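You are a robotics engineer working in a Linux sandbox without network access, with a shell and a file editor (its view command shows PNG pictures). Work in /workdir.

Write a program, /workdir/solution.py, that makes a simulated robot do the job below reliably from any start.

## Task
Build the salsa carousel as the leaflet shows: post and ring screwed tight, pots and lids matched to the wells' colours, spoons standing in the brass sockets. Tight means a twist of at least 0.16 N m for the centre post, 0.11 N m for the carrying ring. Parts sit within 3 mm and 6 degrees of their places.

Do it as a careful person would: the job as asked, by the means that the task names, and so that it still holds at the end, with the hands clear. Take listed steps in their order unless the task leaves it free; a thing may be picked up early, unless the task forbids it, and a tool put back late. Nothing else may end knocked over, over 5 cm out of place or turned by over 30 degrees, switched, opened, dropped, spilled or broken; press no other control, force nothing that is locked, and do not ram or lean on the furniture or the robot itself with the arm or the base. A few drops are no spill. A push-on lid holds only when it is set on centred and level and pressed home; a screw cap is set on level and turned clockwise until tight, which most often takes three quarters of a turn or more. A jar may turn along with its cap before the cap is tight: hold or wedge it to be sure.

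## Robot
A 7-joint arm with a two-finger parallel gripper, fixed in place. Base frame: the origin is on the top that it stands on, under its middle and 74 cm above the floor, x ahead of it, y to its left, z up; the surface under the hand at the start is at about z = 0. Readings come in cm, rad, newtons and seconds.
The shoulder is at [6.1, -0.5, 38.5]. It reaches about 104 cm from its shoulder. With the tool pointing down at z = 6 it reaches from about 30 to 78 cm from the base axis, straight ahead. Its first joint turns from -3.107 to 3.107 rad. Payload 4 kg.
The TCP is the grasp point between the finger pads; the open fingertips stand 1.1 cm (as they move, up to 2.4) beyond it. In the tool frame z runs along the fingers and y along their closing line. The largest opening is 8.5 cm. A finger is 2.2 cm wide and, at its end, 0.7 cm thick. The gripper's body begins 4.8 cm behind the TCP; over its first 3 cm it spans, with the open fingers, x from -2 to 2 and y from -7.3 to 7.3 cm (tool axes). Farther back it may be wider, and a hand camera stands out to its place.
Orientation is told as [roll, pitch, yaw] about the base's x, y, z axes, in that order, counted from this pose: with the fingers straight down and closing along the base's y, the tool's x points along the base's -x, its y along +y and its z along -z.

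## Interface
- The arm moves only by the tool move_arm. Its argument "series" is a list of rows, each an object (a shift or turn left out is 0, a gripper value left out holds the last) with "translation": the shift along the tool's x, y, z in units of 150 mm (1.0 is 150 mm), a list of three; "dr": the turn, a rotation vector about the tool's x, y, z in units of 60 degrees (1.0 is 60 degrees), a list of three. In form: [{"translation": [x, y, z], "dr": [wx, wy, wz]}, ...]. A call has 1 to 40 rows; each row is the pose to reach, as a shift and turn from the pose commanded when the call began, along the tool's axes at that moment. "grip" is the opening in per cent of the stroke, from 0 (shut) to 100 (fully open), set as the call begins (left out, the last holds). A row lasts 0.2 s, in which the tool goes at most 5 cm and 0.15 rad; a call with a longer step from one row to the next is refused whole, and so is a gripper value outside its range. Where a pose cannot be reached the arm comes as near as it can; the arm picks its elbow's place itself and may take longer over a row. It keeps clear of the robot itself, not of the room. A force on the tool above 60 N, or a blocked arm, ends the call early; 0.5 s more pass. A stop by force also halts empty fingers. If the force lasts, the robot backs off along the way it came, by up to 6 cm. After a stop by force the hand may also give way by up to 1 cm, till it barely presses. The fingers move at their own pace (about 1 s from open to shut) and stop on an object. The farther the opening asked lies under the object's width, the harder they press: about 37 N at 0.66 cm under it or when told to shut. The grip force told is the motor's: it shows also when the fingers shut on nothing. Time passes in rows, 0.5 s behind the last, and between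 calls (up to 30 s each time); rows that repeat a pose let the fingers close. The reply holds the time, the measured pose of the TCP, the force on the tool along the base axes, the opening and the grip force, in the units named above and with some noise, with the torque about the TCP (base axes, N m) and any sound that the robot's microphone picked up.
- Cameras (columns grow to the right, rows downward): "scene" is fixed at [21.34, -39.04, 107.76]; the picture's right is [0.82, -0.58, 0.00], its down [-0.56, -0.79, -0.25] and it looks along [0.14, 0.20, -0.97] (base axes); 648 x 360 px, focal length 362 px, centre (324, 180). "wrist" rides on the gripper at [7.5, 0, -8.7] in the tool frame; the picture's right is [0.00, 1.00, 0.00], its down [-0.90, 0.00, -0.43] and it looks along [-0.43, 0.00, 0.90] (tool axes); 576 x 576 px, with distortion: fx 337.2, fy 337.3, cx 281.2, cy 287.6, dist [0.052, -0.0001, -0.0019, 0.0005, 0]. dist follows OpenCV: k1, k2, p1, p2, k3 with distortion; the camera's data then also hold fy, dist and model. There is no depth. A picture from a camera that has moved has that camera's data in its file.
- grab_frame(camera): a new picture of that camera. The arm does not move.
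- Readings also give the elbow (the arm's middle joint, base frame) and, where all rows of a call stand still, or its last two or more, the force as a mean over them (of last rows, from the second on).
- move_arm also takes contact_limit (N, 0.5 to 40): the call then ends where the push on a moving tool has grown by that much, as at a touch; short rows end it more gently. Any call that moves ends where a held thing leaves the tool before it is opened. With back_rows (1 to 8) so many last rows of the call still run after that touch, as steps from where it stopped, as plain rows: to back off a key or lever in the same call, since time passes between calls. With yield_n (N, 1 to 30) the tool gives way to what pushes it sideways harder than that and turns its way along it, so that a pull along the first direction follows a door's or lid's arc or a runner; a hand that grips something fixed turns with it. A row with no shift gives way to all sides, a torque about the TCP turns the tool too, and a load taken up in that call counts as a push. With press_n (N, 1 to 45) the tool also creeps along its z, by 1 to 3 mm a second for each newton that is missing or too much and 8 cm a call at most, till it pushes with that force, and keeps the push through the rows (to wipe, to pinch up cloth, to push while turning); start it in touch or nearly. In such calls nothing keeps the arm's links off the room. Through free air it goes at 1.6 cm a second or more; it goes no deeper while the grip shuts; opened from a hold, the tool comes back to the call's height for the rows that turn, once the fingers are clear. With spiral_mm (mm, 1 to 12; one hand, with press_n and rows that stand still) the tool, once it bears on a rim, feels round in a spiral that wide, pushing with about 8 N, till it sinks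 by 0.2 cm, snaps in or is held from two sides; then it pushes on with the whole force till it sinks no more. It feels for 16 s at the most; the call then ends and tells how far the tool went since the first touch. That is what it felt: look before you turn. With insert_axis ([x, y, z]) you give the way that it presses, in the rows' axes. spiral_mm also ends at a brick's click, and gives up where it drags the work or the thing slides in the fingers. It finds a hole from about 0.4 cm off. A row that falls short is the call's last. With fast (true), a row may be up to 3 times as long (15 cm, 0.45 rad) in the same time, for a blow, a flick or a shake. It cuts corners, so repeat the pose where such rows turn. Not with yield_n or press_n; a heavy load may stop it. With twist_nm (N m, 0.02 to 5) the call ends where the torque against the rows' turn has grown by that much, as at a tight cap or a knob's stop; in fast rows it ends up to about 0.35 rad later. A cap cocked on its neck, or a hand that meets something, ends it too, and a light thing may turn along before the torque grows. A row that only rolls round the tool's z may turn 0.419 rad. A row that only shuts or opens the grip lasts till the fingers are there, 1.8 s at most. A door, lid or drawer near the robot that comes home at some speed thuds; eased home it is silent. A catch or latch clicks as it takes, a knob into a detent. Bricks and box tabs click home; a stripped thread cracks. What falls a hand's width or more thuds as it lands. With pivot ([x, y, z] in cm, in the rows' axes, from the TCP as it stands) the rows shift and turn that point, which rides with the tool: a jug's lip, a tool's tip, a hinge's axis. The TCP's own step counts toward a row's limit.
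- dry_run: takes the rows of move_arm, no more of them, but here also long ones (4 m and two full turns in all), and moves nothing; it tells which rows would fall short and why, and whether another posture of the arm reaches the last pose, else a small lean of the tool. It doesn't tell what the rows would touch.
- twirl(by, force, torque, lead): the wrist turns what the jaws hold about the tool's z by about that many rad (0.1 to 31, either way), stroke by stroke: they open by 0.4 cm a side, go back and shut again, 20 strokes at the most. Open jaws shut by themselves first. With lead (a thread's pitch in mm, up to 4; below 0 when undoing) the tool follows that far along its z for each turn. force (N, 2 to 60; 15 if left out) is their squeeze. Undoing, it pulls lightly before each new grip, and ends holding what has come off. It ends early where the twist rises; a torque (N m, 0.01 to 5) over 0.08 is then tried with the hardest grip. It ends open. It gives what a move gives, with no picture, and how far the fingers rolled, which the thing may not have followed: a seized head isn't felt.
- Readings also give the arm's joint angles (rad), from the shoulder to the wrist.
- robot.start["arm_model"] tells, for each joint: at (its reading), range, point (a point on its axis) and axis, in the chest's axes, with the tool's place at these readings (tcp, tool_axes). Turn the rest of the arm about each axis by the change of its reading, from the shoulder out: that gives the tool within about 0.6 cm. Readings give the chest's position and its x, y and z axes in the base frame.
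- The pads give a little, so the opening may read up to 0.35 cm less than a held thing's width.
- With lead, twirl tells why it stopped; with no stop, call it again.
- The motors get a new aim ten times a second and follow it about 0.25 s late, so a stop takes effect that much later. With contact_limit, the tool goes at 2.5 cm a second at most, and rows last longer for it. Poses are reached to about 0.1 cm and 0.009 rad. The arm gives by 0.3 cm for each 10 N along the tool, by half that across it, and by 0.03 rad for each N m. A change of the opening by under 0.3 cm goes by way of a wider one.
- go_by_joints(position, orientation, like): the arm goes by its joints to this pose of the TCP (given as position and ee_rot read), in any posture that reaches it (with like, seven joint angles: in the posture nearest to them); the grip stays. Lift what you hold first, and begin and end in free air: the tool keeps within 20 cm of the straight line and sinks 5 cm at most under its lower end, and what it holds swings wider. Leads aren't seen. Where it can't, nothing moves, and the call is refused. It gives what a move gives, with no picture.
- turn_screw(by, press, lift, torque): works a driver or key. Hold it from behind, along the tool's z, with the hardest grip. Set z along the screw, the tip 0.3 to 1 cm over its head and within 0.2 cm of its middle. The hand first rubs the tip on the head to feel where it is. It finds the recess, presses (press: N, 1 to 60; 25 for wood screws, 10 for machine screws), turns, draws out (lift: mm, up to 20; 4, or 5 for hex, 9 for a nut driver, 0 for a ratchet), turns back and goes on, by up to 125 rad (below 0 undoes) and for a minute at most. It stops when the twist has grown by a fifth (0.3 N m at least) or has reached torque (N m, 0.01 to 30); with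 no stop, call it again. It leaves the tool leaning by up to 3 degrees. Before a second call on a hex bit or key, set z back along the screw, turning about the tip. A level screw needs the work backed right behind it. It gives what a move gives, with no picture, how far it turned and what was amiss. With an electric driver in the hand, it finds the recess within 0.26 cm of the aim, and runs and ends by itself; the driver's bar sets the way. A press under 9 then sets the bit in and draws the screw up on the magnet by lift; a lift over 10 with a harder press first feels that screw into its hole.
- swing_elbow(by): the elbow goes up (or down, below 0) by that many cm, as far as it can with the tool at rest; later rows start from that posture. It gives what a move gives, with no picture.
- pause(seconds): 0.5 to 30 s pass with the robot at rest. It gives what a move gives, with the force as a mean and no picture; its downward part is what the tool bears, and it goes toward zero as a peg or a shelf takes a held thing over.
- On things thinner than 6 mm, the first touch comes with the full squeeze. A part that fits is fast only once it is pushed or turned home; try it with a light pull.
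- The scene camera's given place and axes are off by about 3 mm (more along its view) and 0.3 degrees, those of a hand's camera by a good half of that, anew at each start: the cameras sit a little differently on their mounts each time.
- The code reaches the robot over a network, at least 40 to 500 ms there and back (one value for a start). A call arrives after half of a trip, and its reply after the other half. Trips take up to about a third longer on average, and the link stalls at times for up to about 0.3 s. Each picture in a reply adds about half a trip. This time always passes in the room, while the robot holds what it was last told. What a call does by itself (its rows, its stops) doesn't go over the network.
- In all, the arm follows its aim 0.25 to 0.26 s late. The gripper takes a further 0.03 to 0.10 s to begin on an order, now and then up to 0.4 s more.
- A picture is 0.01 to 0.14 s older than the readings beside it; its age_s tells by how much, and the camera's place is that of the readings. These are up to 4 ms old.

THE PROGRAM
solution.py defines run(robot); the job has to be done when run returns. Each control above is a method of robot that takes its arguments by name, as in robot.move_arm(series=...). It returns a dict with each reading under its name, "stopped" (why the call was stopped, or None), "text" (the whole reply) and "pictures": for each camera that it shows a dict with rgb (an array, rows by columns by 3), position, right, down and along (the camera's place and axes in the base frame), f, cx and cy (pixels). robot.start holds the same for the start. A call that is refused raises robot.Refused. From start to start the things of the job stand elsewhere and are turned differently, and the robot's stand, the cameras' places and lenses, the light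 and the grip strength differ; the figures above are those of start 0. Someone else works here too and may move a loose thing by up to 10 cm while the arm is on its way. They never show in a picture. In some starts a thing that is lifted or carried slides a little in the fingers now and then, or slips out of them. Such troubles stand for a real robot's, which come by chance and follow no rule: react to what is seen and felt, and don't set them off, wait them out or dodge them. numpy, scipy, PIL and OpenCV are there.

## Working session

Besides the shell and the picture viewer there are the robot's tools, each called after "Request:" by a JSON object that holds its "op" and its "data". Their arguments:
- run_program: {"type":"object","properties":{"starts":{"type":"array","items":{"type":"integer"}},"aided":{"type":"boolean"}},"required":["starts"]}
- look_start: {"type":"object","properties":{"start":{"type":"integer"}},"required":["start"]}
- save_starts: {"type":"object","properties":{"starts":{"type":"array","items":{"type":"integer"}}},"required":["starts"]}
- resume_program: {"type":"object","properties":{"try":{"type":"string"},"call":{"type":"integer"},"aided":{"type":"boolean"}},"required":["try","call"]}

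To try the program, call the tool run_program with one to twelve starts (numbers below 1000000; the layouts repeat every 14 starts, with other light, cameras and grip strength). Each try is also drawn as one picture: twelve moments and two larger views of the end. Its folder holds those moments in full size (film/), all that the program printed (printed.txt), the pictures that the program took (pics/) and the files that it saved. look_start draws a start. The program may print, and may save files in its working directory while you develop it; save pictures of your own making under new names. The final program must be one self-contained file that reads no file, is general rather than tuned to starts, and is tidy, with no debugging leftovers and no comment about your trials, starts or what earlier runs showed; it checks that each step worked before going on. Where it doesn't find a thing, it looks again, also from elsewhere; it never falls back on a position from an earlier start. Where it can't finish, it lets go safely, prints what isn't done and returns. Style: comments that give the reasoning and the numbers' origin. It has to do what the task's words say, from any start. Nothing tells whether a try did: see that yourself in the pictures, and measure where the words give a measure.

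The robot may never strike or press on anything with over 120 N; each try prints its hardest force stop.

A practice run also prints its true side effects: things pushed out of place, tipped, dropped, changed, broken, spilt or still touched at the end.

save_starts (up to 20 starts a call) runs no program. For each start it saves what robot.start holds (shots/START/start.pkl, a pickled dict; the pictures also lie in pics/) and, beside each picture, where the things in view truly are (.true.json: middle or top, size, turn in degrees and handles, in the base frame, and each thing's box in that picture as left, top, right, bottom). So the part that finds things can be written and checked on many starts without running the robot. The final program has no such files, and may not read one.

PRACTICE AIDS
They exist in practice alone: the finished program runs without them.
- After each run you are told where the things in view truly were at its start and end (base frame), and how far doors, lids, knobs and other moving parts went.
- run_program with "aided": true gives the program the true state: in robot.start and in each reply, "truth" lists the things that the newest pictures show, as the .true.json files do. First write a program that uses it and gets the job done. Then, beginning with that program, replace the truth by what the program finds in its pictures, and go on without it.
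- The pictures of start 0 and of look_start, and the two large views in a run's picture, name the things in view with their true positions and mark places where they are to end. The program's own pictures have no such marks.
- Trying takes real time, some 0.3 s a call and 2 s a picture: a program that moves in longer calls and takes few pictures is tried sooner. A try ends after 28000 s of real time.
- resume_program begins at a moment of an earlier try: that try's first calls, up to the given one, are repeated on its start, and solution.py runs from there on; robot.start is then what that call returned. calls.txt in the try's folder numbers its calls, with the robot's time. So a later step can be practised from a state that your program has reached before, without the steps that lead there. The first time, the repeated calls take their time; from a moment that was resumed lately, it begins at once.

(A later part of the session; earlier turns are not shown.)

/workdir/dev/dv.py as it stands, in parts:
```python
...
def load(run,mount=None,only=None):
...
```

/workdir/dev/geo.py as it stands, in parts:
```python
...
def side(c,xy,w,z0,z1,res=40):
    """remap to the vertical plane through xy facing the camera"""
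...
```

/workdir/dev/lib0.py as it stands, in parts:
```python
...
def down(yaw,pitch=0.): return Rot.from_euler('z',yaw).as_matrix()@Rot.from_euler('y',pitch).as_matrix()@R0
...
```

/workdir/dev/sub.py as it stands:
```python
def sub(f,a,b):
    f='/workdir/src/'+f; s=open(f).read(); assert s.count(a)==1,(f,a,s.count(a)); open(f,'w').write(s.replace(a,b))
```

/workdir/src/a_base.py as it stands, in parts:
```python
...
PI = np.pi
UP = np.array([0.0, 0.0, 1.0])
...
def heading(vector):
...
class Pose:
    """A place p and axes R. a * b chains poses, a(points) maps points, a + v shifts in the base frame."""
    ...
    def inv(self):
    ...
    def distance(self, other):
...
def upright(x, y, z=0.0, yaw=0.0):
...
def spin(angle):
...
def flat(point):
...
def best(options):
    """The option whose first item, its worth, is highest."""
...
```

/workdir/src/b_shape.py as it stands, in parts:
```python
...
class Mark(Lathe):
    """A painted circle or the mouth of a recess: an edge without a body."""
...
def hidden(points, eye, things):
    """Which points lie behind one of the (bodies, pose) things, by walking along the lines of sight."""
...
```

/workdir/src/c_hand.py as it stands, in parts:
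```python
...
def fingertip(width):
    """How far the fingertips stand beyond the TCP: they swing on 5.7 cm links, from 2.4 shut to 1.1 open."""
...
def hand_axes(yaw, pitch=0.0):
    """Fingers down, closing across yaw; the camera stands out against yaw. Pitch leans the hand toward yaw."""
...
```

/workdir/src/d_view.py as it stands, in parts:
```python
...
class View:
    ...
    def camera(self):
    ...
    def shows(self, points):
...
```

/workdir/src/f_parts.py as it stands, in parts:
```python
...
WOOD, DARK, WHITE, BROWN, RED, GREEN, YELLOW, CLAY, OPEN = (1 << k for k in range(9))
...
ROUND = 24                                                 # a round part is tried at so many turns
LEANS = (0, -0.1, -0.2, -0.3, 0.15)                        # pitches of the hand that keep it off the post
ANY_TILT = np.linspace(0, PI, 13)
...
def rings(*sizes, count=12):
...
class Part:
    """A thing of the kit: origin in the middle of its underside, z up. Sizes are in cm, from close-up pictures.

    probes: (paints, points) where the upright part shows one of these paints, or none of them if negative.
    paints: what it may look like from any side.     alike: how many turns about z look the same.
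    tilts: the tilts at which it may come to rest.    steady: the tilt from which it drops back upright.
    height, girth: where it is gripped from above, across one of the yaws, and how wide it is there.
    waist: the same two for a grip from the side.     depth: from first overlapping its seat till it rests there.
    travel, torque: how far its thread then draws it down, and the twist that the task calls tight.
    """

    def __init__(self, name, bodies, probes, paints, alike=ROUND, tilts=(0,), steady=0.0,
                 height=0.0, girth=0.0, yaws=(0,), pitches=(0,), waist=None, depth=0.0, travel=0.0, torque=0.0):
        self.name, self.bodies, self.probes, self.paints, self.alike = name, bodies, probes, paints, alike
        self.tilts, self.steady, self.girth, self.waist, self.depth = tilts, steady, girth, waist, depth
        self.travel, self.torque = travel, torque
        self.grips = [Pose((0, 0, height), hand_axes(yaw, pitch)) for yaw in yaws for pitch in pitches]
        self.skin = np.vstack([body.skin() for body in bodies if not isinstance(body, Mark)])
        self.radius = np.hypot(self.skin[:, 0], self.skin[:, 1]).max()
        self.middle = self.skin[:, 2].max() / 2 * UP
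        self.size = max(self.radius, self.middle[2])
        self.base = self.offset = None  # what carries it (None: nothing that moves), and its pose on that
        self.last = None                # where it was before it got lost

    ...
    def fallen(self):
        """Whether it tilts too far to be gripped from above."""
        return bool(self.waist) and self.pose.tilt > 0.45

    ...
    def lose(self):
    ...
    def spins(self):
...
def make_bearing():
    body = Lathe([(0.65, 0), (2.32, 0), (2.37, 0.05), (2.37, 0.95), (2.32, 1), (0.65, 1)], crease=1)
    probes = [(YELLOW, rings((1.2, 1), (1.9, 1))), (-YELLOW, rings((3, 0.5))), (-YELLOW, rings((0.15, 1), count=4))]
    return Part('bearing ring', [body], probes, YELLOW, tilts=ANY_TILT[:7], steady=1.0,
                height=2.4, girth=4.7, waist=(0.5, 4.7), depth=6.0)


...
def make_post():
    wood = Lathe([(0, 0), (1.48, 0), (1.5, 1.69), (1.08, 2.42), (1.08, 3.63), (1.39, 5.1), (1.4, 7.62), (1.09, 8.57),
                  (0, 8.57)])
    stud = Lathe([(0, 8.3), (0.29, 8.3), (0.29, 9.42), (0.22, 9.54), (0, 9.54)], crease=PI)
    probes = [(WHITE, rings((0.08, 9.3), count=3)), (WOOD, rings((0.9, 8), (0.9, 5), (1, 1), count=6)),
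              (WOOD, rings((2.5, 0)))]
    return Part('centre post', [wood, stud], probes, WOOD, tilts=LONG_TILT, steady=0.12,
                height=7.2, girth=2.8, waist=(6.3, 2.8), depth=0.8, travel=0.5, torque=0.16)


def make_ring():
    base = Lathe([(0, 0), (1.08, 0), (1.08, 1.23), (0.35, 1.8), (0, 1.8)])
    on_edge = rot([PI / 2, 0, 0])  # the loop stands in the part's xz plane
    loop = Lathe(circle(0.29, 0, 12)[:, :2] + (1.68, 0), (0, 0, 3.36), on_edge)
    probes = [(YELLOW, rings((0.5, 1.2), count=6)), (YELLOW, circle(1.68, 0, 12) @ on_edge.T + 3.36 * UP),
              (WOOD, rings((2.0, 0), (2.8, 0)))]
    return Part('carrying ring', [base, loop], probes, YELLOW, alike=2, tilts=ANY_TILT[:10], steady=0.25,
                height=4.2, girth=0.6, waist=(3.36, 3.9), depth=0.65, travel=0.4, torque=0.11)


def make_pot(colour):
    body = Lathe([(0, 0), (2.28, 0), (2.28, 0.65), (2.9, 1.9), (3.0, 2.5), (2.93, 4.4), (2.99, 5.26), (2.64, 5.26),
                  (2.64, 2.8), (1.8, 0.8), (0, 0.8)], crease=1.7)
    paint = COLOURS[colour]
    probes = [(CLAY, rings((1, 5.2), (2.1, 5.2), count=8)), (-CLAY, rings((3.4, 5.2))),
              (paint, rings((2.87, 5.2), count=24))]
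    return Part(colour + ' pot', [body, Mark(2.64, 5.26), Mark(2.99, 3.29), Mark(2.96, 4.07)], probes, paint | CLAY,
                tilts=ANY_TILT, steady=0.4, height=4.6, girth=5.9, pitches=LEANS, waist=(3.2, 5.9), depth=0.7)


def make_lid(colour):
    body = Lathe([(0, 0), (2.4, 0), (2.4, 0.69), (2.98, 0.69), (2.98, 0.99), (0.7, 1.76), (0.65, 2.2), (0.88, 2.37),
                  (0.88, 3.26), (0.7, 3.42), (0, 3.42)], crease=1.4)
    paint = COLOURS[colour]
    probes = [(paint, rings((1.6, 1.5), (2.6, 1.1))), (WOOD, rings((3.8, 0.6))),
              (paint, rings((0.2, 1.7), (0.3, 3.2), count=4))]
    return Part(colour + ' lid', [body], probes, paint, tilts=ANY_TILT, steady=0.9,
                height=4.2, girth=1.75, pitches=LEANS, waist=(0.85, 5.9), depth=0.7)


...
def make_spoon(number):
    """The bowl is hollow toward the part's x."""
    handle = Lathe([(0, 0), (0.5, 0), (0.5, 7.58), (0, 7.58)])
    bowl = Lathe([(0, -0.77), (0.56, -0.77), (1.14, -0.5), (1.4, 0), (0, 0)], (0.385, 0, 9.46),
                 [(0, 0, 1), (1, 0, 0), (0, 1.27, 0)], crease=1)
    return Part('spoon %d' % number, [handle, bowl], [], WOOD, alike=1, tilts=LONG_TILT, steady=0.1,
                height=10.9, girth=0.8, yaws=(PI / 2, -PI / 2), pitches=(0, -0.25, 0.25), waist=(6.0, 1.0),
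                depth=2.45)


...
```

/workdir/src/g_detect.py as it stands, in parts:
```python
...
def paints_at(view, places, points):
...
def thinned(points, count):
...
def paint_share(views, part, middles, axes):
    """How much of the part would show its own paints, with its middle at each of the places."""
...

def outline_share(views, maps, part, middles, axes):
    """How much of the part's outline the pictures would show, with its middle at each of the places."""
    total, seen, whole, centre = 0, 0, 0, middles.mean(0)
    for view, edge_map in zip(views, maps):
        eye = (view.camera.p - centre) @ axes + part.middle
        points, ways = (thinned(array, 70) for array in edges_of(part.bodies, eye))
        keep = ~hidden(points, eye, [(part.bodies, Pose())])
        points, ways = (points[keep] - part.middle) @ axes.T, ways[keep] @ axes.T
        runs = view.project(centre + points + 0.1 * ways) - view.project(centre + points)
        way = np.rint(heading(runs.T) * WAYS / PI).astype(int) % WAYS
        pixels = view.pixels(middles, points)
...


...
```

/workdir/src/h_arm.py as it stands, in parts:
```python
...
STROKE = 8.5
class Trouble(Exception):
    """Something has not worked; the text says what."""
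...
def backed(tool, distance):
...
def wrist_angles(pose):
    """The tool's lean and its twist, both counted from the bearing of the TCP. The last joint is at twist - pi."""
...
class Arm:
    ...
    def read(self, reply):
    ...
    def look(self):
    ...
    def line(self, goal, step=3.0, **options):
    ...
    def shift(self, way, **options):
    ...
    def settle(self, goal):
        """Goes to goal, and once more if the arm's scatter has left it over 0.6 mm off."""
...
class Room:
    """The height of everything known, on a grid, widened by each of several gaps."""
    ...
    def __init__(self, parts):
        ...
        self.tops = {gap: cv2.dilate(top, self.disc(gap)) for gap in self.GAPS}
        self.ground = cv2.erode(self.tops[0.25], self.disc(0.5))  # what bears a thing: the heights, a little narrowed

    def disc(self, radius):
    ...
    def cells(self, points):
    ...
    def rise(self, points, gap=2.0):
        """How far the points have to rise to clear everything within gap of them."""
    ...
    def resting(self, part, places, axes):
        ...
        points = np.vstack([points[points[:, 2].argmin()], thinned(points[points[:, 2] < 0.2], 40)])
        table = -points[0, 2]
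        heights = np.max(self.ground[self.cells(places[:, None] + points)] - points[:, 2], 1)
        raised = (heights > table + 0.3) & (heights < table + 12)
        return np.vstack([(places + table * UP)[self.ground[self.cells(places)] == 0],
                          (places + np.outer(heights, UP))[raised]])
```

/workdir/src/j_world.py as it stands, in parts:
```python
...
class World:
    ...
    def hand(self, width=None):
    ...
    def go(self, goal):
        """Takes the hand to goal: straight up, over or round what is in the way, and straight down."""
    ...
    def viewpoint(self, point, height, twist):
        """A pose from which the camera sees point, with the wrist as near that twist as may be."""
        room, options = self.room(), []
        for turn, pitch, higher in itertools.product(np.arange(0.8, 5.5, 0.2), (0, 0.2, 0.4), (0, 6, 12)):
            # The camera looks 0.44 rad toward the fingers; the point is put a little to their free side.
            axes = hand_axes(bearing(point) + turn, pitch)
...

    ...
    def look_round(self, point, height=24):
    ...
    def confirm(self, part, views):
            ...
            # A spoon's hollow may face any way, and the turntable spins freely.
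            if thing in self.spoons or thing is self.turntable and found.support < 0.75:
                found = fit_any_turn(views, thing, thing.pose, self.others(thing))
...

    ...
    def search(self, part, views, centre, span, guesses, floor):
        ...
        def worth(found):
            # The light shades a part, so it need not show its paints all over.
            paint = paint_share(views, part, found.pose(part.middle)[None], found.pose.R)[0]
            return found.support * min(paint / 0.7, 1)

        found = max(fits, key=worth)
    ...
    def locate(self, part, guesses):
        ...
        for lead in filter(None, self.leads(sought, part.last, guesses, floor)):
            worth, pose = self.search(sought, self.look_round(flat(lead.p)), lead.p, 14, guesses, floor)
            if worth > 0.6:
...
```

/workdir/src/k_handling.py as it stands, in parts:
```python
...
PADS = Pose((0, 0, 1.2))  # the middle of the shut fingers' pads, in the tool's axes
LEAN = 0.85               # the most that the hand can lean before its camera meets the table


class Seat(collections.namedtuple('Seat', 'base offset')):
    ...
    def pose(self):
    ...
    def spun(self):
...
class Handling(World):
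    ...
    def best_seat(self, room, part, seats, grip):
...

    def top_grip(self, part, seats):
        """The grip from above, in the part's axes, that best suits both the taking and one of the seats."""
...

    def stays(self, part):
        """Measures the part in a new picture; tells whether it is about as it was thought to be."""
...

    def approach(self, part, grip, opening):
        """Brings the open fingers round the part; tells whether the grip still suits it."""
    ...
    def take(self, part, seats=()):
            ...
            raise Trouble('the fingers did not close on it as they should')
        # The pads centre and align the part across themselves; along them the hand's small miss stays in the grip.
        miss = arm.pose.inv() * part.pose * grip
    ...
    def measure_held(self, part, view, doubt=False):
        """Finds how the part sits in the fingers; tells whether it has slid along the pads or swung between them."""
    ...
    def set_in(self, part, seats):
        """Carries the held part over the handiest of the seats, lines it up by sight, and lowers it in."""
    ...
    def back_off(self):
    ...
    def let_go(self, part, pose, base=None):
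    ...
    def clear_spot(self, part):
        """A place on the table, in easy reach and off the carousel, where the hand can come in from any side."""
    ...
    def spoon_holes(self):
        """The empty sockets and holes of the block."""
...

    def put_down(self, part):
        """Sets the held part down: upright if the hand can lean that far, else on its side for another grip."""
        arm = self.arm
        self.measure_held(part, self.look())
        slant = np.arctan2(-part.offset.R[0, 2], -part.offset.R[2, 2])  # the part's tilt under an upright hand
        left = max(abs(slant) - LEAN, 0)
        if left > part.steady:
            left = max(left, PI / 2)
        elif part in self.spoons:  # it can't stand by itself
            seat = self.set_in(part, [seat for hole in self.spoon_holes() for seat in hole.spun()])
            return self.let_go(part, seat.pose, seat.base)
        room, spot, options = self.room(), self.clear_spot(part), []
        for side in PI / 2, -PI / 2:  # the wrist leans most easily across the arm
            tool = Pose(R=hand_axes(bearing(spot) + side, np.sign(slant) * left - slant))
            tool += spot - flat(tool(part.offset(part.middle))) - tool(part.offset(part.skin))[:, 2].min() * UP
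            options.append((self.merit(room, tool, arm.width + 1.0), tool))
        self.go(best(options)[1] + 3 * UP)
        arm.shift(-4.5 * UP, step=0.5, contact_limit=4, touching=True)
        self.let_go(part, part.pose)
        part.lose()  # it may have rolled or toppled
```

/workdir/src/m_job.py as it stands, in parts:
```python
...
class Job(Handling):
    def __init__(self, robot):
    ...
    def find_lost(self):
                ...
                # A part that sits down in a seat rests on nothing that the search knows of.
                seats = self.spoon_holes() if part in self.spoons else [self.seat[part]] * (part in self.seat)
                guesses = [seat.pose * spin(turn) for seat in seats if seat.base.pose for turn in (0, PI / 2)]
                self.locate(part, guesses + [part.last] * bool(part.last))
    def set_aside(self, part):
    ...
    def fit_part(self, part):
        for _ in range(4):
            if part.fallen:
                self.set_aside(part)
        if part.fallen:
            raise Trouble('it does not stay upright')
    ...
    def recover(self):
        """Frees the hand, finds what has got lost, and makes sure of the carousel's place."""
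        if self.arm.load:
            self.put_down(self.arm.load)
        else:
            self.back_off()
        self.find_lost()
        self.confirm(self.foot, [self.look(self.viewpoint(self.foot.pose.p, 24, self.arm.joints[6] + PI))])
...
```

```bash
cd /workdir; cp -r src dev/src_v2; python - <<'E'
import sys; sys.path.insert(0,'/workdir/dev')
from sub import sub
f='f_parts.py'
sub(f,'''    paints: what it may look like from any side.     alike: how many turns about z look the same.
''','''    paints: what it may look like from any side.     alike: how many turns about z look the same.
    coat: the points of its surface that have its own colour, if not all do.
''')
sub(f,'''    waist: the same two for a grip from the side.     depth: from first overlapping its seat till it rests there.
''','''    waists: heights to grip it at from any side.      depth: from first overlapping its seat till it rests there.
''')
sub(f,'''    def __init__(self, name, bodies, probes, paints, alike=ROUND, tilts=(0,), steady=0.0,
                 height=0.0, girth=0.0, yaws=(0,), pitches=(0,), waist=None, depth=0.0, travel=0.0, torque=0.0):''',
'''    def __init__(self, name, bodies, probes, paints, coat=None, alike=ROUND, tilts=(0,), steady=0.0,
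                 height=0.0, girth=0.0, yaws=(0,), pitches=(0,), waists=(), depth=0.0, travel=0.0, torque=0.0):''')
sub(f,"self.tilts, self.steady, self.girth, self.waist, self.depth = tilts, steady, girth, waist, depth","self.tilts, self.steady, self.girth, self.waists, self.depth = tilts, steady, girth, waists, depth")
sub(f,'''        self.radius = np.hypot(self.skin''','''        self.coat = self.skin if coat is None else coat
        self.radius = np.hypot(self.skin''')
sub(f,"bool(self.waist) and","bool(self.waists) and")
sub(f,"waist=(0.5, 4.7)","waists=(0.5,)")
sub(f,"waist=(6.3, 2.8)","waists=(6.3, 4.0, 1.0)")
sub(f,"waist=(3.36, 3.9)","waists=(3.36, 0.7)")
sub(f,'''    return Part(colour + ' pot', [body, Mark(2.64, 5.26), Mark(2.99, 3.29), Mark(2.96, 4.07)], probes, paint | CLAY,
                tilts=ANY_TILT, steady=0.4, height=4.6, girth=5.9, pitches=LEANS, waist=(3.2, 5.9), depth=0.7)''',
'''    band = [Mark(2.99, 3.29), Mark(2.96, 4.07)]
    glaze = rings((1.4, 0), (2.28, 0.4), (2.6, 1.3), (2.97, 2.3), (2.98, 2.9), (2.95, 4.7), count=24)
    return Part(colour + ' pot', [body, Mark(2.64, 5.26)] + band, probes, paint | CLAY, glaze,
                tilts=ANY_TILT, steady=0.4, height=4.6, girth=5.9, pitches=LEANS, waists=(3.2,), depth=0.7)''')
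sub(f,"waist=(0.85, 5.9)","waists=(0.85, 2.8)")
sub(f,'''pitches=(0, -0.25, 0.25), waist=(6.0, 1.0),
                depth=2.45)''','''pitches=(0, -0.25, 0.25),
                waists=(6.0, 4.5, 3.0, 9.5, 1.2), depth=2.45)''')
f='g_detect.py'
sub(f,'''def outline_share(''','''def coat_share(views, part, pose, others):
    """How much of what the views would show of the part's coat has its colour. All pots are clay inside."""
    coat, hits = pose(thinned(part.coat, 200)), [0]
    for view in views:
        seen = coat[view.shows(coat) & ~hidden(coat, view.camera.p, [(part.bodies, pose)] + others)]
        hits.extend(paints_at(view, seen, np.zeros((1, 3)))[:, 0] & (part.paints & ~CLAY) > 0)
    return np.mean(hits)


def outline_share(''')
f='h_arm.py'
sub(f,'''        self.ground = cv2.erode(self.tops[0.25], self.disc(0.5))  # what bears a thing: the heights, a little narrowed
''','''        self.narrowed = cv2.erode(self.tops[0.25], self.disc(0.5))
''')
sub(f,'''        table = -points[0, 2]
        heights = np.max(self.ground[self.cells(places[:, None] + points)] - points[:, 2], 1)
        raised = (heights > table + 0.3) & (heights < table + 12)
        return np.vstack([(places + table * UP)[self.ground[self.cells(places)] == 0],
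                          (places + np.outer(heights, UP))[raised]])''','''        table, under = -points[0, 2], self.cells(places[:, None] + points)
        middles, lower = [(places + table * UP)[self.narrowed[self.cells(places)] == 0]], table
        for ground in self.narrowed, self.tops[0.25]:  # close beside a thing, or on its very rim
            heights = np.max(ground[under] - points[:, 2], 1)
            middles.append((places + np.outer(heights, UP))[(heights > lower + 0.4) & (heights < table + 12)])
            lower = heights
        return np.vstack(middles)''')
f='j_world.py'
sub(f,'''            if thing in self.spoons or thing is self.turntable and found.support < 0.75:''','''            if thing in self.spoons and not thing.fallen or thing is self.turntable and found.support < 0.75:''')
sub(f,'''            # The light shades a part, so it need not show its paints all over.
            paint = paint_share(views, part, found.pose(part.middle)[None], found.pose.R)[0]
            return found.support * min(paint / 0.7, 1)
''','''            # With shade and glare, a part need not show its colour all over.
            return found.support * min(coat_share(views, part, found.pose, known) / 0.6, 1)
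''')
sub(f,"self.look_round(flat(lead.p)), lead.p, 14, guesses, floor)","self.look_round(flat(lead.p)), lead.p, 14, guesses + [lead], floor)")
sub(f,'''        room, options = self.room(), []
        for turn, pitch, higher in''','''        room, options = self.room(), []
        height += self.arm.load.offset.p[2] if self.arm.load else 0
        for turn, pitch, higher in''')
f='k_handling.py'
s=open('/workdir/src/'+f).read()
a=s.index('    def top_grip('); b=s.index('    def stays(')
s=s[:a]+'''    def top_grips(self, part, seats):
        """The grips from above, in the part's axes, each with how well it suits the taking and one of the seats."""
        room = self.room(part)
        for grip in part.grips:
            tools = [part.pose * turn * grip for turn in part.spins()]
            take, tool = best((self.merit(room, tool, part.girth + 1.8) - 0.02 * abs(wrist_angles(tool)[1] - PI), tool)
                              for tool in tools)
            if take > -1.5:
                give = self.best_seat(room, part, seats, grip)[0]
                yield min(take, give) + 0.3 * (take + give) - (PI - grip.tilt), part.pose.inv() * tool, part.girth

    def side_grips(self, part):
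        """The grips from all round that the hand can come straight down to, each with its worth and width.

        One that is square across the part and leans toward its top can set it upright. Others at least move it.
        """
        room, own, skin, axis = self.room(part), Room([part]), part.pose(part.skin), part.pose.R[:, 2]
        for (rank, height), turn, pitch in itertools.product(enumerate(part.waists), range(16), PITCHES):
            waist = Pose(part.pose(height * UP), hand_axes(heading(axis) + turn * PI / 8, pitch))
            x, y, z = waist.inv()(skin).T
            across = y[(np.abs(x) < 1.1) & (z < 1.2)]
            girth, skew = np.ptp(across), abs(axis @ waist.R[:, 1])
            # The fingertips go 1.2 cm past the waist, as far as what lies below lets them.
            tool = waist * Pose((0, across.min() + girth / 2, 1.2 - fingertip(girth)))
            tips = self.hand(girth)[self.hand(girth)[:, 2] > fingertip(girth) - 0.1]
            tool += max(room.rise(tool(tips), 0.25) + 0.15, 0) * UP
            fits = girth < STROKE - 1.4 and own.rise(tool(self.hand(girth + 1.4)), 0.25) < 0
            if fits and tool(tips)[:, 2].min() < waist.p[2] - 0.1:
                merit, slant = self.merit(room, tool, girth + 1.2), np.arccos(np.clip(-axis @ tool.R[:, 2], -1, 1))
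                use = -4 * max(slant, 0.7) - rank if skew < 0.1 else -4 * part.pose.tilt - 3 - rank - 3 * skew
                if merit > -1.5:
                    yield use + 0.5 * merit + 5 * min(merit, 0) - 0.5 * abs(pitch), part.pose.inv() * tool, girth

'''+s[b:]
a=s.index('    def approach('); b=s.index('        # The pads centre')
s=s[:a]+'''    def approach(self, part, grip, back):
        """Brings the open fingers round the part, coming in against back; tells whether the grip still suits it."""
        arm = self.arm
        self.go(part.pose * grip + 7 * back)
        if not self.stays(part):
            return False
        arm.line(part.pose * grip + 3.5 * back)
        arm.line(part.pose * grip, contact_limit=4)
        if arm.pose.distance(part.pose * grip) > 0.5:
            part.lose()
            raise Trouble('the fingers met something')
        # Things get moved while the arm is on its way, so the last word is a picture from between the fingers.
        if not self.stays(part):
            arm.shift(7 * back)
            return False
        arm.settle(part.pose * grip)
        return True

    def take(self, part, seats=()):
        """Grips a part from above, so that it can go into one of the seats; or else in any way, to put it down."""
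        arm = self.arm
        for _ in range(3):
            grips = list(self.top_grips(part, seats) if seats else self.side_grips(part))
            if not grips:
                part.lose()
                raise Trouble('there is no room for the hand')
            _, grip, girth = best(grips)
            arm.grip(girth + (1.8 if seats else 1.2))
            if self.approach(part, grip, -part.pose.R @ grip.R[:, 2] if seats else UP):
                break
        else:
            raise Trouble('it keeps changing its place')
        arm.grip(0)
        if not (girth - 0.35 if seats else 0.3) < arm.width < girth + 0.35:
            part.lose()
            raise Trouble('the fingers did not close on it as they should')
'''+s[b:]
a=s.index('    def put_down(')
s=s[:a]+'''    def put_down(self, part):
        """Sets the held part down: upright if the hand can lean that far, else so that a next grip can right it."""
        arm = self.arm
        self.measure_held(part, self.look())
        room, grip = self.room(), part.offset.inv()
        slant = np.arctan2(-part.offset.R[0, 2], -part.offset.R[2, 2])  # the part's tilt under an upright hand
        righted = Pose(R=hand_axes(0, np.clip(-slant, -LEAN, LEAN)))
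        left = (righted * part.offset).tilt
        rights = left < part.steady or part.pose.tilt > 2.7 and left < 1.75  # from its head it goes to its side
        if rights and part in self.spoons:  # it would hardly stand by itself
            seats, rights = [seat for hole in self.spoon_holes() for seat in hole.spun()], False
            if self.best_seat(room, part, seats, grip)[0] > 0:
                seat = self.set_in(part, seats)
                return self.let_go(part, seat.pose, seat.base)
        spot, options = self.clear_spot(part), []
        for attitude, turn in itertools.product([Pose(R=arm.aim.R)] + [righted] * bool(rights), range(24)):
            tool = spin(turn * PI / 12) * attitude
            tool += spot - flat(tool(part.offset(part.middle))) - tool(part.offset(part.skin))[:, 2].min() * UP
            worth = min(self.merit(room, pose, arm.width + 1.0) for pose in (tool, backed(tool, 6)))
            lying = tool * part.offset
            if lying.tilt > 1:  # the next grip will lean toward its top
                later = Pose(lying(part.waists[0] * UP), hand_axes(heading(lying.R[:, 2]), PITCHES[-1]))
                worth += 0.5 * np.clip(self.merit(room, backed(later, 3), part.girth + 1.2), -3, 2)
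            options.append((worth + 5 * (attitude is righted), tool))
        self.go(best(options)[1] + 3 * UP)
        arm.shift(-4.5 * UP, step=0.5, contact_limit=4, touching=True)
        self.let_go(part, part.pose)
        part.lose()  # it may have rolled or toppled
'''
s=s.replace('''LEAN = 0.85               # the most that the hand can lean before its camera meets the table
''','''LEAN = 0.85               # the most that the hand can lean before its camera meets the table
PITCHES = (-0.8, -0.5, -0.25, 0, 0.25, 0.5, 0.8)
''')
open('/workdir/src/'+f,'w').write(s)
f='m_job.py'
sub(f,'''                seats = self.spoon_holes() if part in self.spoons else [self.seat[part]] * (part in self.seat)
                guesses''','''                kind = next((kind for kind in (self.pots, self.lids) if part in kind), [part])
                seats = self.spoon_holes() if part in self.spoons else [self.seat[k] for k in kind if k in self.seat]
                guesses''')
sub(f,'''            if part.fallen:
                self.set_aside(part)
        if part.fallen:''','''            if part.fallen or part.waists and not any(self.top_grips(part, self.seats(part))):
                self.set_aside(part)
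        if part.fallen:''')
sub(f,'''        if self.arm.load:
            self.put_down(self.arm.load)
        else:
            self.back_off()''','''        if self.arm.load:
            self.find_lost()  # first, so that nothing is put down on it
            self.put_down(self.arm.load)
        else:
            self.back_off()''')
E
dev/mk.sh; grep -n "waist\b" src/*.py | head -20
```

```text
1885 ../solution.py
src/k_handling.py:61:            waist = Pose(part.pose(height * UP), hand_axes(heading(axis) + turn * PI / 8, pitch))
src/k_handling.py:62:            x, y, z = waist.inv()(skin).T
src/k_handling.py:64:            girth, skew = np.ptp(across), abs(axis @ waist.R[:, 1])
src/k_handling.py:65:            # The fingertips go 1.2 cm past the waist, as far as what lies below lets them.
src/k_handling.py:66:            tool = waist * Pose((0, across.min() + girth / 2, 1.2 - fingertip(girth)))
src/k_handling.py:70:            if fits and tool(tips)[:, 2].min() < waist.p[2] - 0.1:
```

```bash
cd /workdir; ls; wc -l src/*; cat dev/mk.sh
```

```text
__pycache__
dev
pics
runs
shots
solution.py
src
start0
  107 src/a_base.py
  133 src/b_shape.py
   43 src/c_hand.py
   64 src/d_view.py
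  152 src/e_fit.py
  175 src/f_parts.py
  167 src/g_detect.py
  234 src/h_arm.py
  250 src/j_world.py
  252 src/k_handling.py
  237 src/m_job.py
   71 src/z_dev.py
 1885 total
#!/bin/bash
# dev build: core + harness (+ optional experiment file); "final" builds the core alone
cd /workdir/src
if [ "$1" = final ]; then cat [a-y]_*.py > ../solution.py; else cat [a-z]_*.py $1 > ../solution.py; fi
python -m py_compile ../solution.py && wc -l ../solution.py
```

```bash
cd /workdir; cat src/a_base.py src/b_shape.py src/c_hand.py src/d_view.py
```

```text
import collections
import copy
import functools
import itertools

import cv2
import numpy as np
from scipy.spatial.transform import Rotation
from scipy.stats import qmc

PI = np.pi
UP = np.array([0.0, 0.0, 1.0])
TOOL_DOWN = np.diag([-1.0, 1.0, -1.0])  # the tool's axes at roll = pitch = yaw = 0


# ---------------------------------------------------------------- poses

def rot(vector):
    return cv2.Rodrigues(np.asarray(vector, float))[0]


def rotvec(matrix):
    return Rotation.from_matrix(matrix).as_rotvec()


def rot_z(angle):
    return rot([0.0, 0.0, angle])


def wrap(angle):
    return (angle + PI) % (2 * PI) - PI


def unit(vector):
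    return vector / np.maximum(np.linalg.norm(vector, axis=-1, keepdims=True), 1e-12)


def heading(vector):
    return np.arctan2(vector[1], vector[0])


def level(angle):
    return np.array([np.cos(angle), np.sin(angle), 0.0])


def swing(a, b):
    """The shortest turn that takes direction a to direction b, as a rotation vector."""
    axis = np.cross(a, b)
    return unit(axis) * np.arctan2(np.linalg.norm(axis), a @ b)


class Pose:
    """A place p and axes R. a * b chains poses, a(points) maps points, a + v shifts in the base frame."""

    def __init__(self, p=(0, 0, 0), R=np.eye(3)):
        self.p, self.R = np.array(p, float), np.array(R, float)

    def __mul__(self, other):
        return Pose(self(other.p), self.R @ other.R)

    def __add__(self, shift):
        return Pose(self.p + shift, self.R)

    def __call__(self, points):
        return np.asarray(points, float) @ self.R.T + self.p

    def inv(self):
        return Pose(-self.R.T @ self.p, self.R.T)

    def nudged(self, twist):
        """Shifted by twist[:3] along its own axes and turned by twist[3:] about them."""
        return self * Pose(twist[:3], rot(twist[3:]))

    def toward(self, other, share):
        return Pose(self.p + share * (other.p - self.p), self.R @ rot(share * rotvec(self.R.T @ other.R)))

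    def distance(self, other):
        return np.linalg.norm(other.p - self.p)

    def angle(self, other):
        return np.arccos(np.clip((np.sum(self.R * other.R) - 1) / 2, -1, 1))

    @property
    def yaw(self):
        return heading(self.R[:, 0])

    @property
    def tilt(self):
        return np.arccos(np.clip(self.R[2, 2], -1, 1))


def upright(x, y, z=0.0, yaw=0.0):
    return Pose((x, y, z), rot_z(yaw))


def spin(angle):
    return Pose(R=rot_z(angle))


def flat(point):
    return point * (1, 1, 0)


def best(options):
    """The option whose first item, its worth, is highest."""
    return max(options, key=lambda option: option[0])


# ---------------------------------------------------------------- shapes

MESH = 0.4  # cm between the points that stand for a surface


def circle(r, z, count=None):
    count = count or max(8, int(2 * PI * r / 0.25))
    a = (np.arange(count) + 0.5) * 2 * PI / count
    return np.c_[r * np.cos(a), r * np.sin(a), np.full(count, z)]


class Lathe:
    """A turned body. Its profile of (r, z) runs outward along the bottom, up, and inward over the top."""

    CELL = 0.02

    def __init__(self, profile, at=(0, 0, 0), axes=np.eye(3), crease=0.6):
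        self.profile = np.array(profile, float)
        self.at, self.axes = np.array(at, float), np.array(axes, float)
        self.back = np.linalg.inv(self.axes)
        self.runs = np.roll(self.profile, -1, 0) - self.profile
        self.normals = unit(self.runs[:, ::-1] * [1, -1])
        bend = np.arctan2(self.runs[:, 1], self.runs[:, 0])
        self.sharp = wrap(bend - np.roll(bend, 1)) > crease
        self.low, high = self.profile[:, 1].min(), self.profile[:, 1].max()
        wide = self.profile[:, 0].max()
        self.middle = self.outward([0, 0, (self.low + high) / 2])
        self.reach = np.hypot(wide, (high - self.low) / 2) * np.linalg.norm(self.axes, 2)
        # The section, shrunk a little so that a ray that grazes the body counts as free.
        section = np.zeros((int((high - self.low) / self.CELL) + 5, int(wide / self.CELL) + 3), np.uint8)
        cv2.fillPoly(section, [np.int32(np.round((self.profile - [0, self.low]) / self.CELL + [0, 2]))], 1)
        self.section = cv2.erode(section, np.ones((5, 5), np.uint8)).astype(bool)

    def outward(self, points):
        return np.asarray(points, float) @ self.axes.T + self.at

    def holds(self, points):
        q = (points - self.at) @ self.back.T
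        row = np.clip((q[..., 2] - self.low) / self.CELL + 2.5, 0, self.section.shape[0] - 1)
        col = np.minimum(np.hypot(q[..., 0], q[..., 1]) / self.CELL + 0.5, self.section.shape[1] - 1)
        return self.section[row.astype(int), col.astype(int)]

    def edges(self, eye):
        """Points on the creases and on the outline as seen from eye, and the edges' directions there."""
        eye = self.back @ (eye - self.at)
        points, ways = [], []
        for k, ((r, z), (nr, nz)) in enumerate(zip(self.profile, self.normals)):
            if r > 0:
                ring = circle(r, z)
                out, rise = ring[:, :2] @ eye[:2] / r - r, eye[2] - z
                front, before = nr * out + nz * rise > 0, self.normals[k - 1] @ [out, rise + 0 * out] > 0
                ring = ring[(front | before) if self.sharp[k] else (front != before)]
                points.append(ring)
                ways.append(np.cross(UP, ring))
            # A cone's outline lies at the two bearings where its normal is square to the line of sight.
            dr, dz = self.runs[k]
            if abs(nr) > 1e-3 and r + r + dr > 0:
                cosine = (r - nz * (eye[2] - z) / nr) / max(np.hypot(*eye[:2]), 1e-6)
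                count = int(np.ceil(np.hypot(dr, dz) / 0.25))
                for side in (1, -1) if abs(cosine) < 1 else ():
                    e = level(heading(eye) + side * np.arccos(cosine))
                    way = e * dr + UP * dz
                    points.append(e * r + UP * z + np.outer((np.arange(count) + 0.5) / count, way))
                    ways.append(np.tile(way, (count, 1)))
        return self.outward(np.vstack(points)), unit(np.vstack(ways) @ self.axes.T)

    def skin(self):
        """Points all over the surface."""
        return self.outward(np.vstack([circle(*(start + t * run), max(4, int(2 * PI * (start + t * run)[0] / MESH)))
                                       for start, run in zip(self.profile, self.runs)
                                       for t in np.arange(0, 1, 1 / np.ceil(np.linalg.norm(run) / MESH + 1e-6))]))


class Mark(Lathe):
    """A painted circle or the mouth of a recess: an edge without a body."""

    def __init__(self, r, z, at=(0, 0, 0)):
        super().__init__([(r, z - 0.01), (r, z), (r - 0.01, z)], at)
        self.sharp = np.array([False, True, False])

    def edges(self, eye):
        ring = circle(*self.profile[1])
        return self.outward(ring), unit(np.cross(UP, ring))


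class Box:
    def __init__(self, low, high):
        low, high = np.array(low, float), np.array(high, float)
        self.middle, self.half = (low + high) / 2, (high - low) / 2
        self.reach = np.linalg.norm(self.half)

    def holds(self, points):
        return np.all(np.abs(points - self.middle) < self.half - 0.04, -1)

    def edges(self, eye):
        points, ways = [], []
        for k in range(3):
            along = np.arange(0.12 - self.half[k], self.half[k], 0.25)
            for signs in ((0, 1, 1), (0, 1, -1), (0, -1, 1), (0, -1, -1)):
                points.append(self.middle + np.roll(signs, k) * self.half + np.outer(along, np.eye(3)[k]))
                ways.append(np.tile(np.eye(3)[k], (len(along), 1)))
        return np.vstack(points), np.vstack(ways)

    def skin(self):
        grid = np.stack(np.meshgrid(*[np.linspace(-h, h, int(2 * h / MESH) + 2) for h in self.half]), -1)
        grid = grid.reshape(-1, 3)
        return self.middle + grid[np.any(np.abs(grid) > self.half - 1e-6, 1)]


def edges_of(bodies, eye):
    return map(np.vstack, zip(*[body.edges(eye) for body in bodies]))


def hidden(points, eye, things):
    """Which points lie behind one of the (bodies, pose) things, by walking along the lines of sight."""
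    result = np.zeros(len(points), bool)
    for bodies, pose in things:
        local = pose.inv()
        start = local(points)
        rays = unit(local(eye) - start)
        for body in bodies:
            if isinstance(body, Mark):
                continue
            ahead = np.sum((body.middle - start) * rays, 1)
            chord2 = body.reach ** 2 - np.sum((body.middle - start) ** 2, 1) + ahead ** 2
            chord = np.sqrt(np.maximum(chord2, 0))
            near = np.flatnonzero((chord2 > 0) & (ahead + chord > 0) & ~result)
            if len(near):
                steps = np.maximum(ahead - chord, 0.1)[near, None] + np.arange(0, 2 * body.reach, 0.16)
                result[near] = body.holds(start[near, None] + steps[..., None] * rays[near, None]).any(1)
    return result


# ---------------------------------------------------------------- the hand

def fingertip(width):
    """How far the fingertips stand beyond the TCP: they swing on 5.7 cm links, from 2.4 shut to 1.1 open."""
    return 2.4 - 5.7 + np.sqrt(5.7 ** 2 - max(width / 2 - 0.63, 0) ** 2)


def hand_prisms(width):
    """The gripper as convex (y, z) outlines, each with its half thickness along the tool's x."""
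    y, tip = width / 2, fingertip(width)
    angle = np.arcsin(min((y - 0.57) / 5.75, 1)) + 0.1
    knuckle = np.array([3.06, -8.35]) + 3.17 * level(0.68 - angle)[:2]
    side = [([(y, tip), (y + 0.75, tip), (y + 1.4, tip - 2.2), (y + 1.4, tip - 3.75), (y, tip - 3.75)], 1.1),
            ([(y + 0.1, tip - 3.75), (y + 1.4, tip - 3.2), (y + 3.2, tip - 4.8), knuckle + (0.7, 0),
              (3.0, -9.0), (0.6, -7.7)], 1.95)]
    palm = np.array([(-3.7, -6.3), (3.7, -6.3), (3.7, -14), (-3.7, -14)]), 3.5
    return [(np.array(outline) * (s, 1), half) for outline, half in side for s in (1, -1)] + [palm]


def hand_corners(width):
    return [np.vstack([np.c_[np.full(len(outline), x), outline] for x in (-half, half)])
            for outline, half in hand_prisms(width)]


@functools.lru_cache(None)
def hand_skin(width):
    """Points on the fingers, the palm, the last link and the camera, in the tool's axes."""
    points = []
    for outline, half in hand_prisms(width)[:-1]:
        for a, b in zip(outline, np.roll(outline, -1, 0)):
            yz = np.linspace(a, b, int(np.linalg.norm(b - a) / 0.6) + 2)
            points += [np.c_[np.full(len(yz), x), yz] for x in np.linspace(-half, half, int(half / 0.3) + 2)]
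    points += [circle(r, z, 24) for r, z in ((0.8, -6.3), (1.8, -6.3), (2.8, -6.3), (3.6, -6.6), (3.8, -8), (3.8, -10))]
    points += [circle(4.6, z, 24) for z in range(-14, -34, -3)]
    points.append(Box((3, -4.6, -12), (10, 4.6, -7.5)).skin()[::5])
    return np.vstack(points)


def hand_axes(yaw, pitch=0.0):
    """Fingers down, closing across yaw; the camera stands out against yaw. Pitch leans the hand toward yaw."""
    return rot_z(yaw) @ rot([0, pitch, 0]) @ TOOL_DOWN



# ---------------------------------------------------------------- pictures

def sample(image, uv):
    flat = np.float32(uv).reshape(-1, 2)
    padded = np.zeros((-(-len(flat) // 1024) * 1024, 2), np.float32)  # remap takes no maps over 32767 long
    padded[:len(flat)] = flat
    found = cv2.remap(image, padded.reshape(-1, 1024, 2), None, cv2.INTER_LINEAR, borderMode=cv2.BORDER_CONSTANT)
    return found.reshape((-1,) + image.shape[2:])[:len(flat)].reshape(uv.shape[:-1] + image.shape[2:])


def camera_of(picture):
    u, _, vt = np.linalg.svd(np.array([picture['right'], picture['down'], picture['along']], float).T)
    return Pose(picture['position'], u @ vt)


class View:
    """A picture of the wrist camera, freed of its lens's distortion.

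    mount is the correction of the camera's given place, shared by all views. free marks what the hand doesn't hide.
    """

    def __init__(self, picture, tool, width, mount):
        self.given, self.tool, self.mount = camera_of(picture), tool, mount
        self.lens = np.array([[picture['f'], 0, picture['cx']], [0, picture.get('fy', picture['f']), picture['cy']],
                              [0, 0, 1]])
        rgb = np.float32(picture['rgb'])
        maps = cv2.initUndistortRectifyMap(self.lens, np.array(picture.get('dist', np.zeros(5)), float), None,
                                           self.lens, rgb.shape[1::-1], cv2.CV_32FC1)
        self.soft = np.maximum(cv2.remap(cv2.GaussianBlur(rgb, (0, 0), 0.6), *maps, cv2.INTER_LANCZOS4), 0)
        hand = cv2.remap(np.zeros(rgb.shape[:2], np.uint8), *maps, cv2.INTER_NEAREST, borderValue=1)
        for corners in hand_corners(width):
            corners[:, 2] = np.maximum(corners[:, 2], -8.0)  # the rest lies behind the camera
            cv2.fillConvexPoly(hand, cv2.convexHull(np.int32(np.clip(self.project(tool(corners)), -3000, 3000))), 1)
        hand[[0, -1]] = hand[:, [0, -1]] = 1
        self.free = np.float32(1 - cv2.dilate(hand, np.ones((9, 9), np.uint8)))
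        self.paints = None

    @property
    def camera(self):
        return self.given.nudged(self.mount)

    def project(self, points):
        q = self.camera.inv()(points) @ self.lens.T
        return q[..., :2] / np.maximum(q[..., 2:], 1e-3)

    def pixels(self, places, points):
        """The flat index of the pixel of each place + each point. What is out of view falls on the picture's border."""
        camera, (height, width) = self.camera, self.free.shape
        a, b = (np.float32(self.lens @ (array @ camera.R).T) for array in (places - camera.p, points))
        scale = 1 / np.maximum(a[2, :, None] + b[2], 1e-3)
        u, v = (np.int32(np.clip((a[k, :, None] + b[k]) * scale + 0.5, 0, end - 1))
                for k, end in enumerate((width, height)))
        return v * width + u

    def shows(self, points):
        return sample(self.free, self.project(points)) > 0.99

    def from_hand(self):
        """The same view in the tool's axes."""
        view = copy.copy(self)
        view.given = self.tool.inv() * self.given
        return view
```

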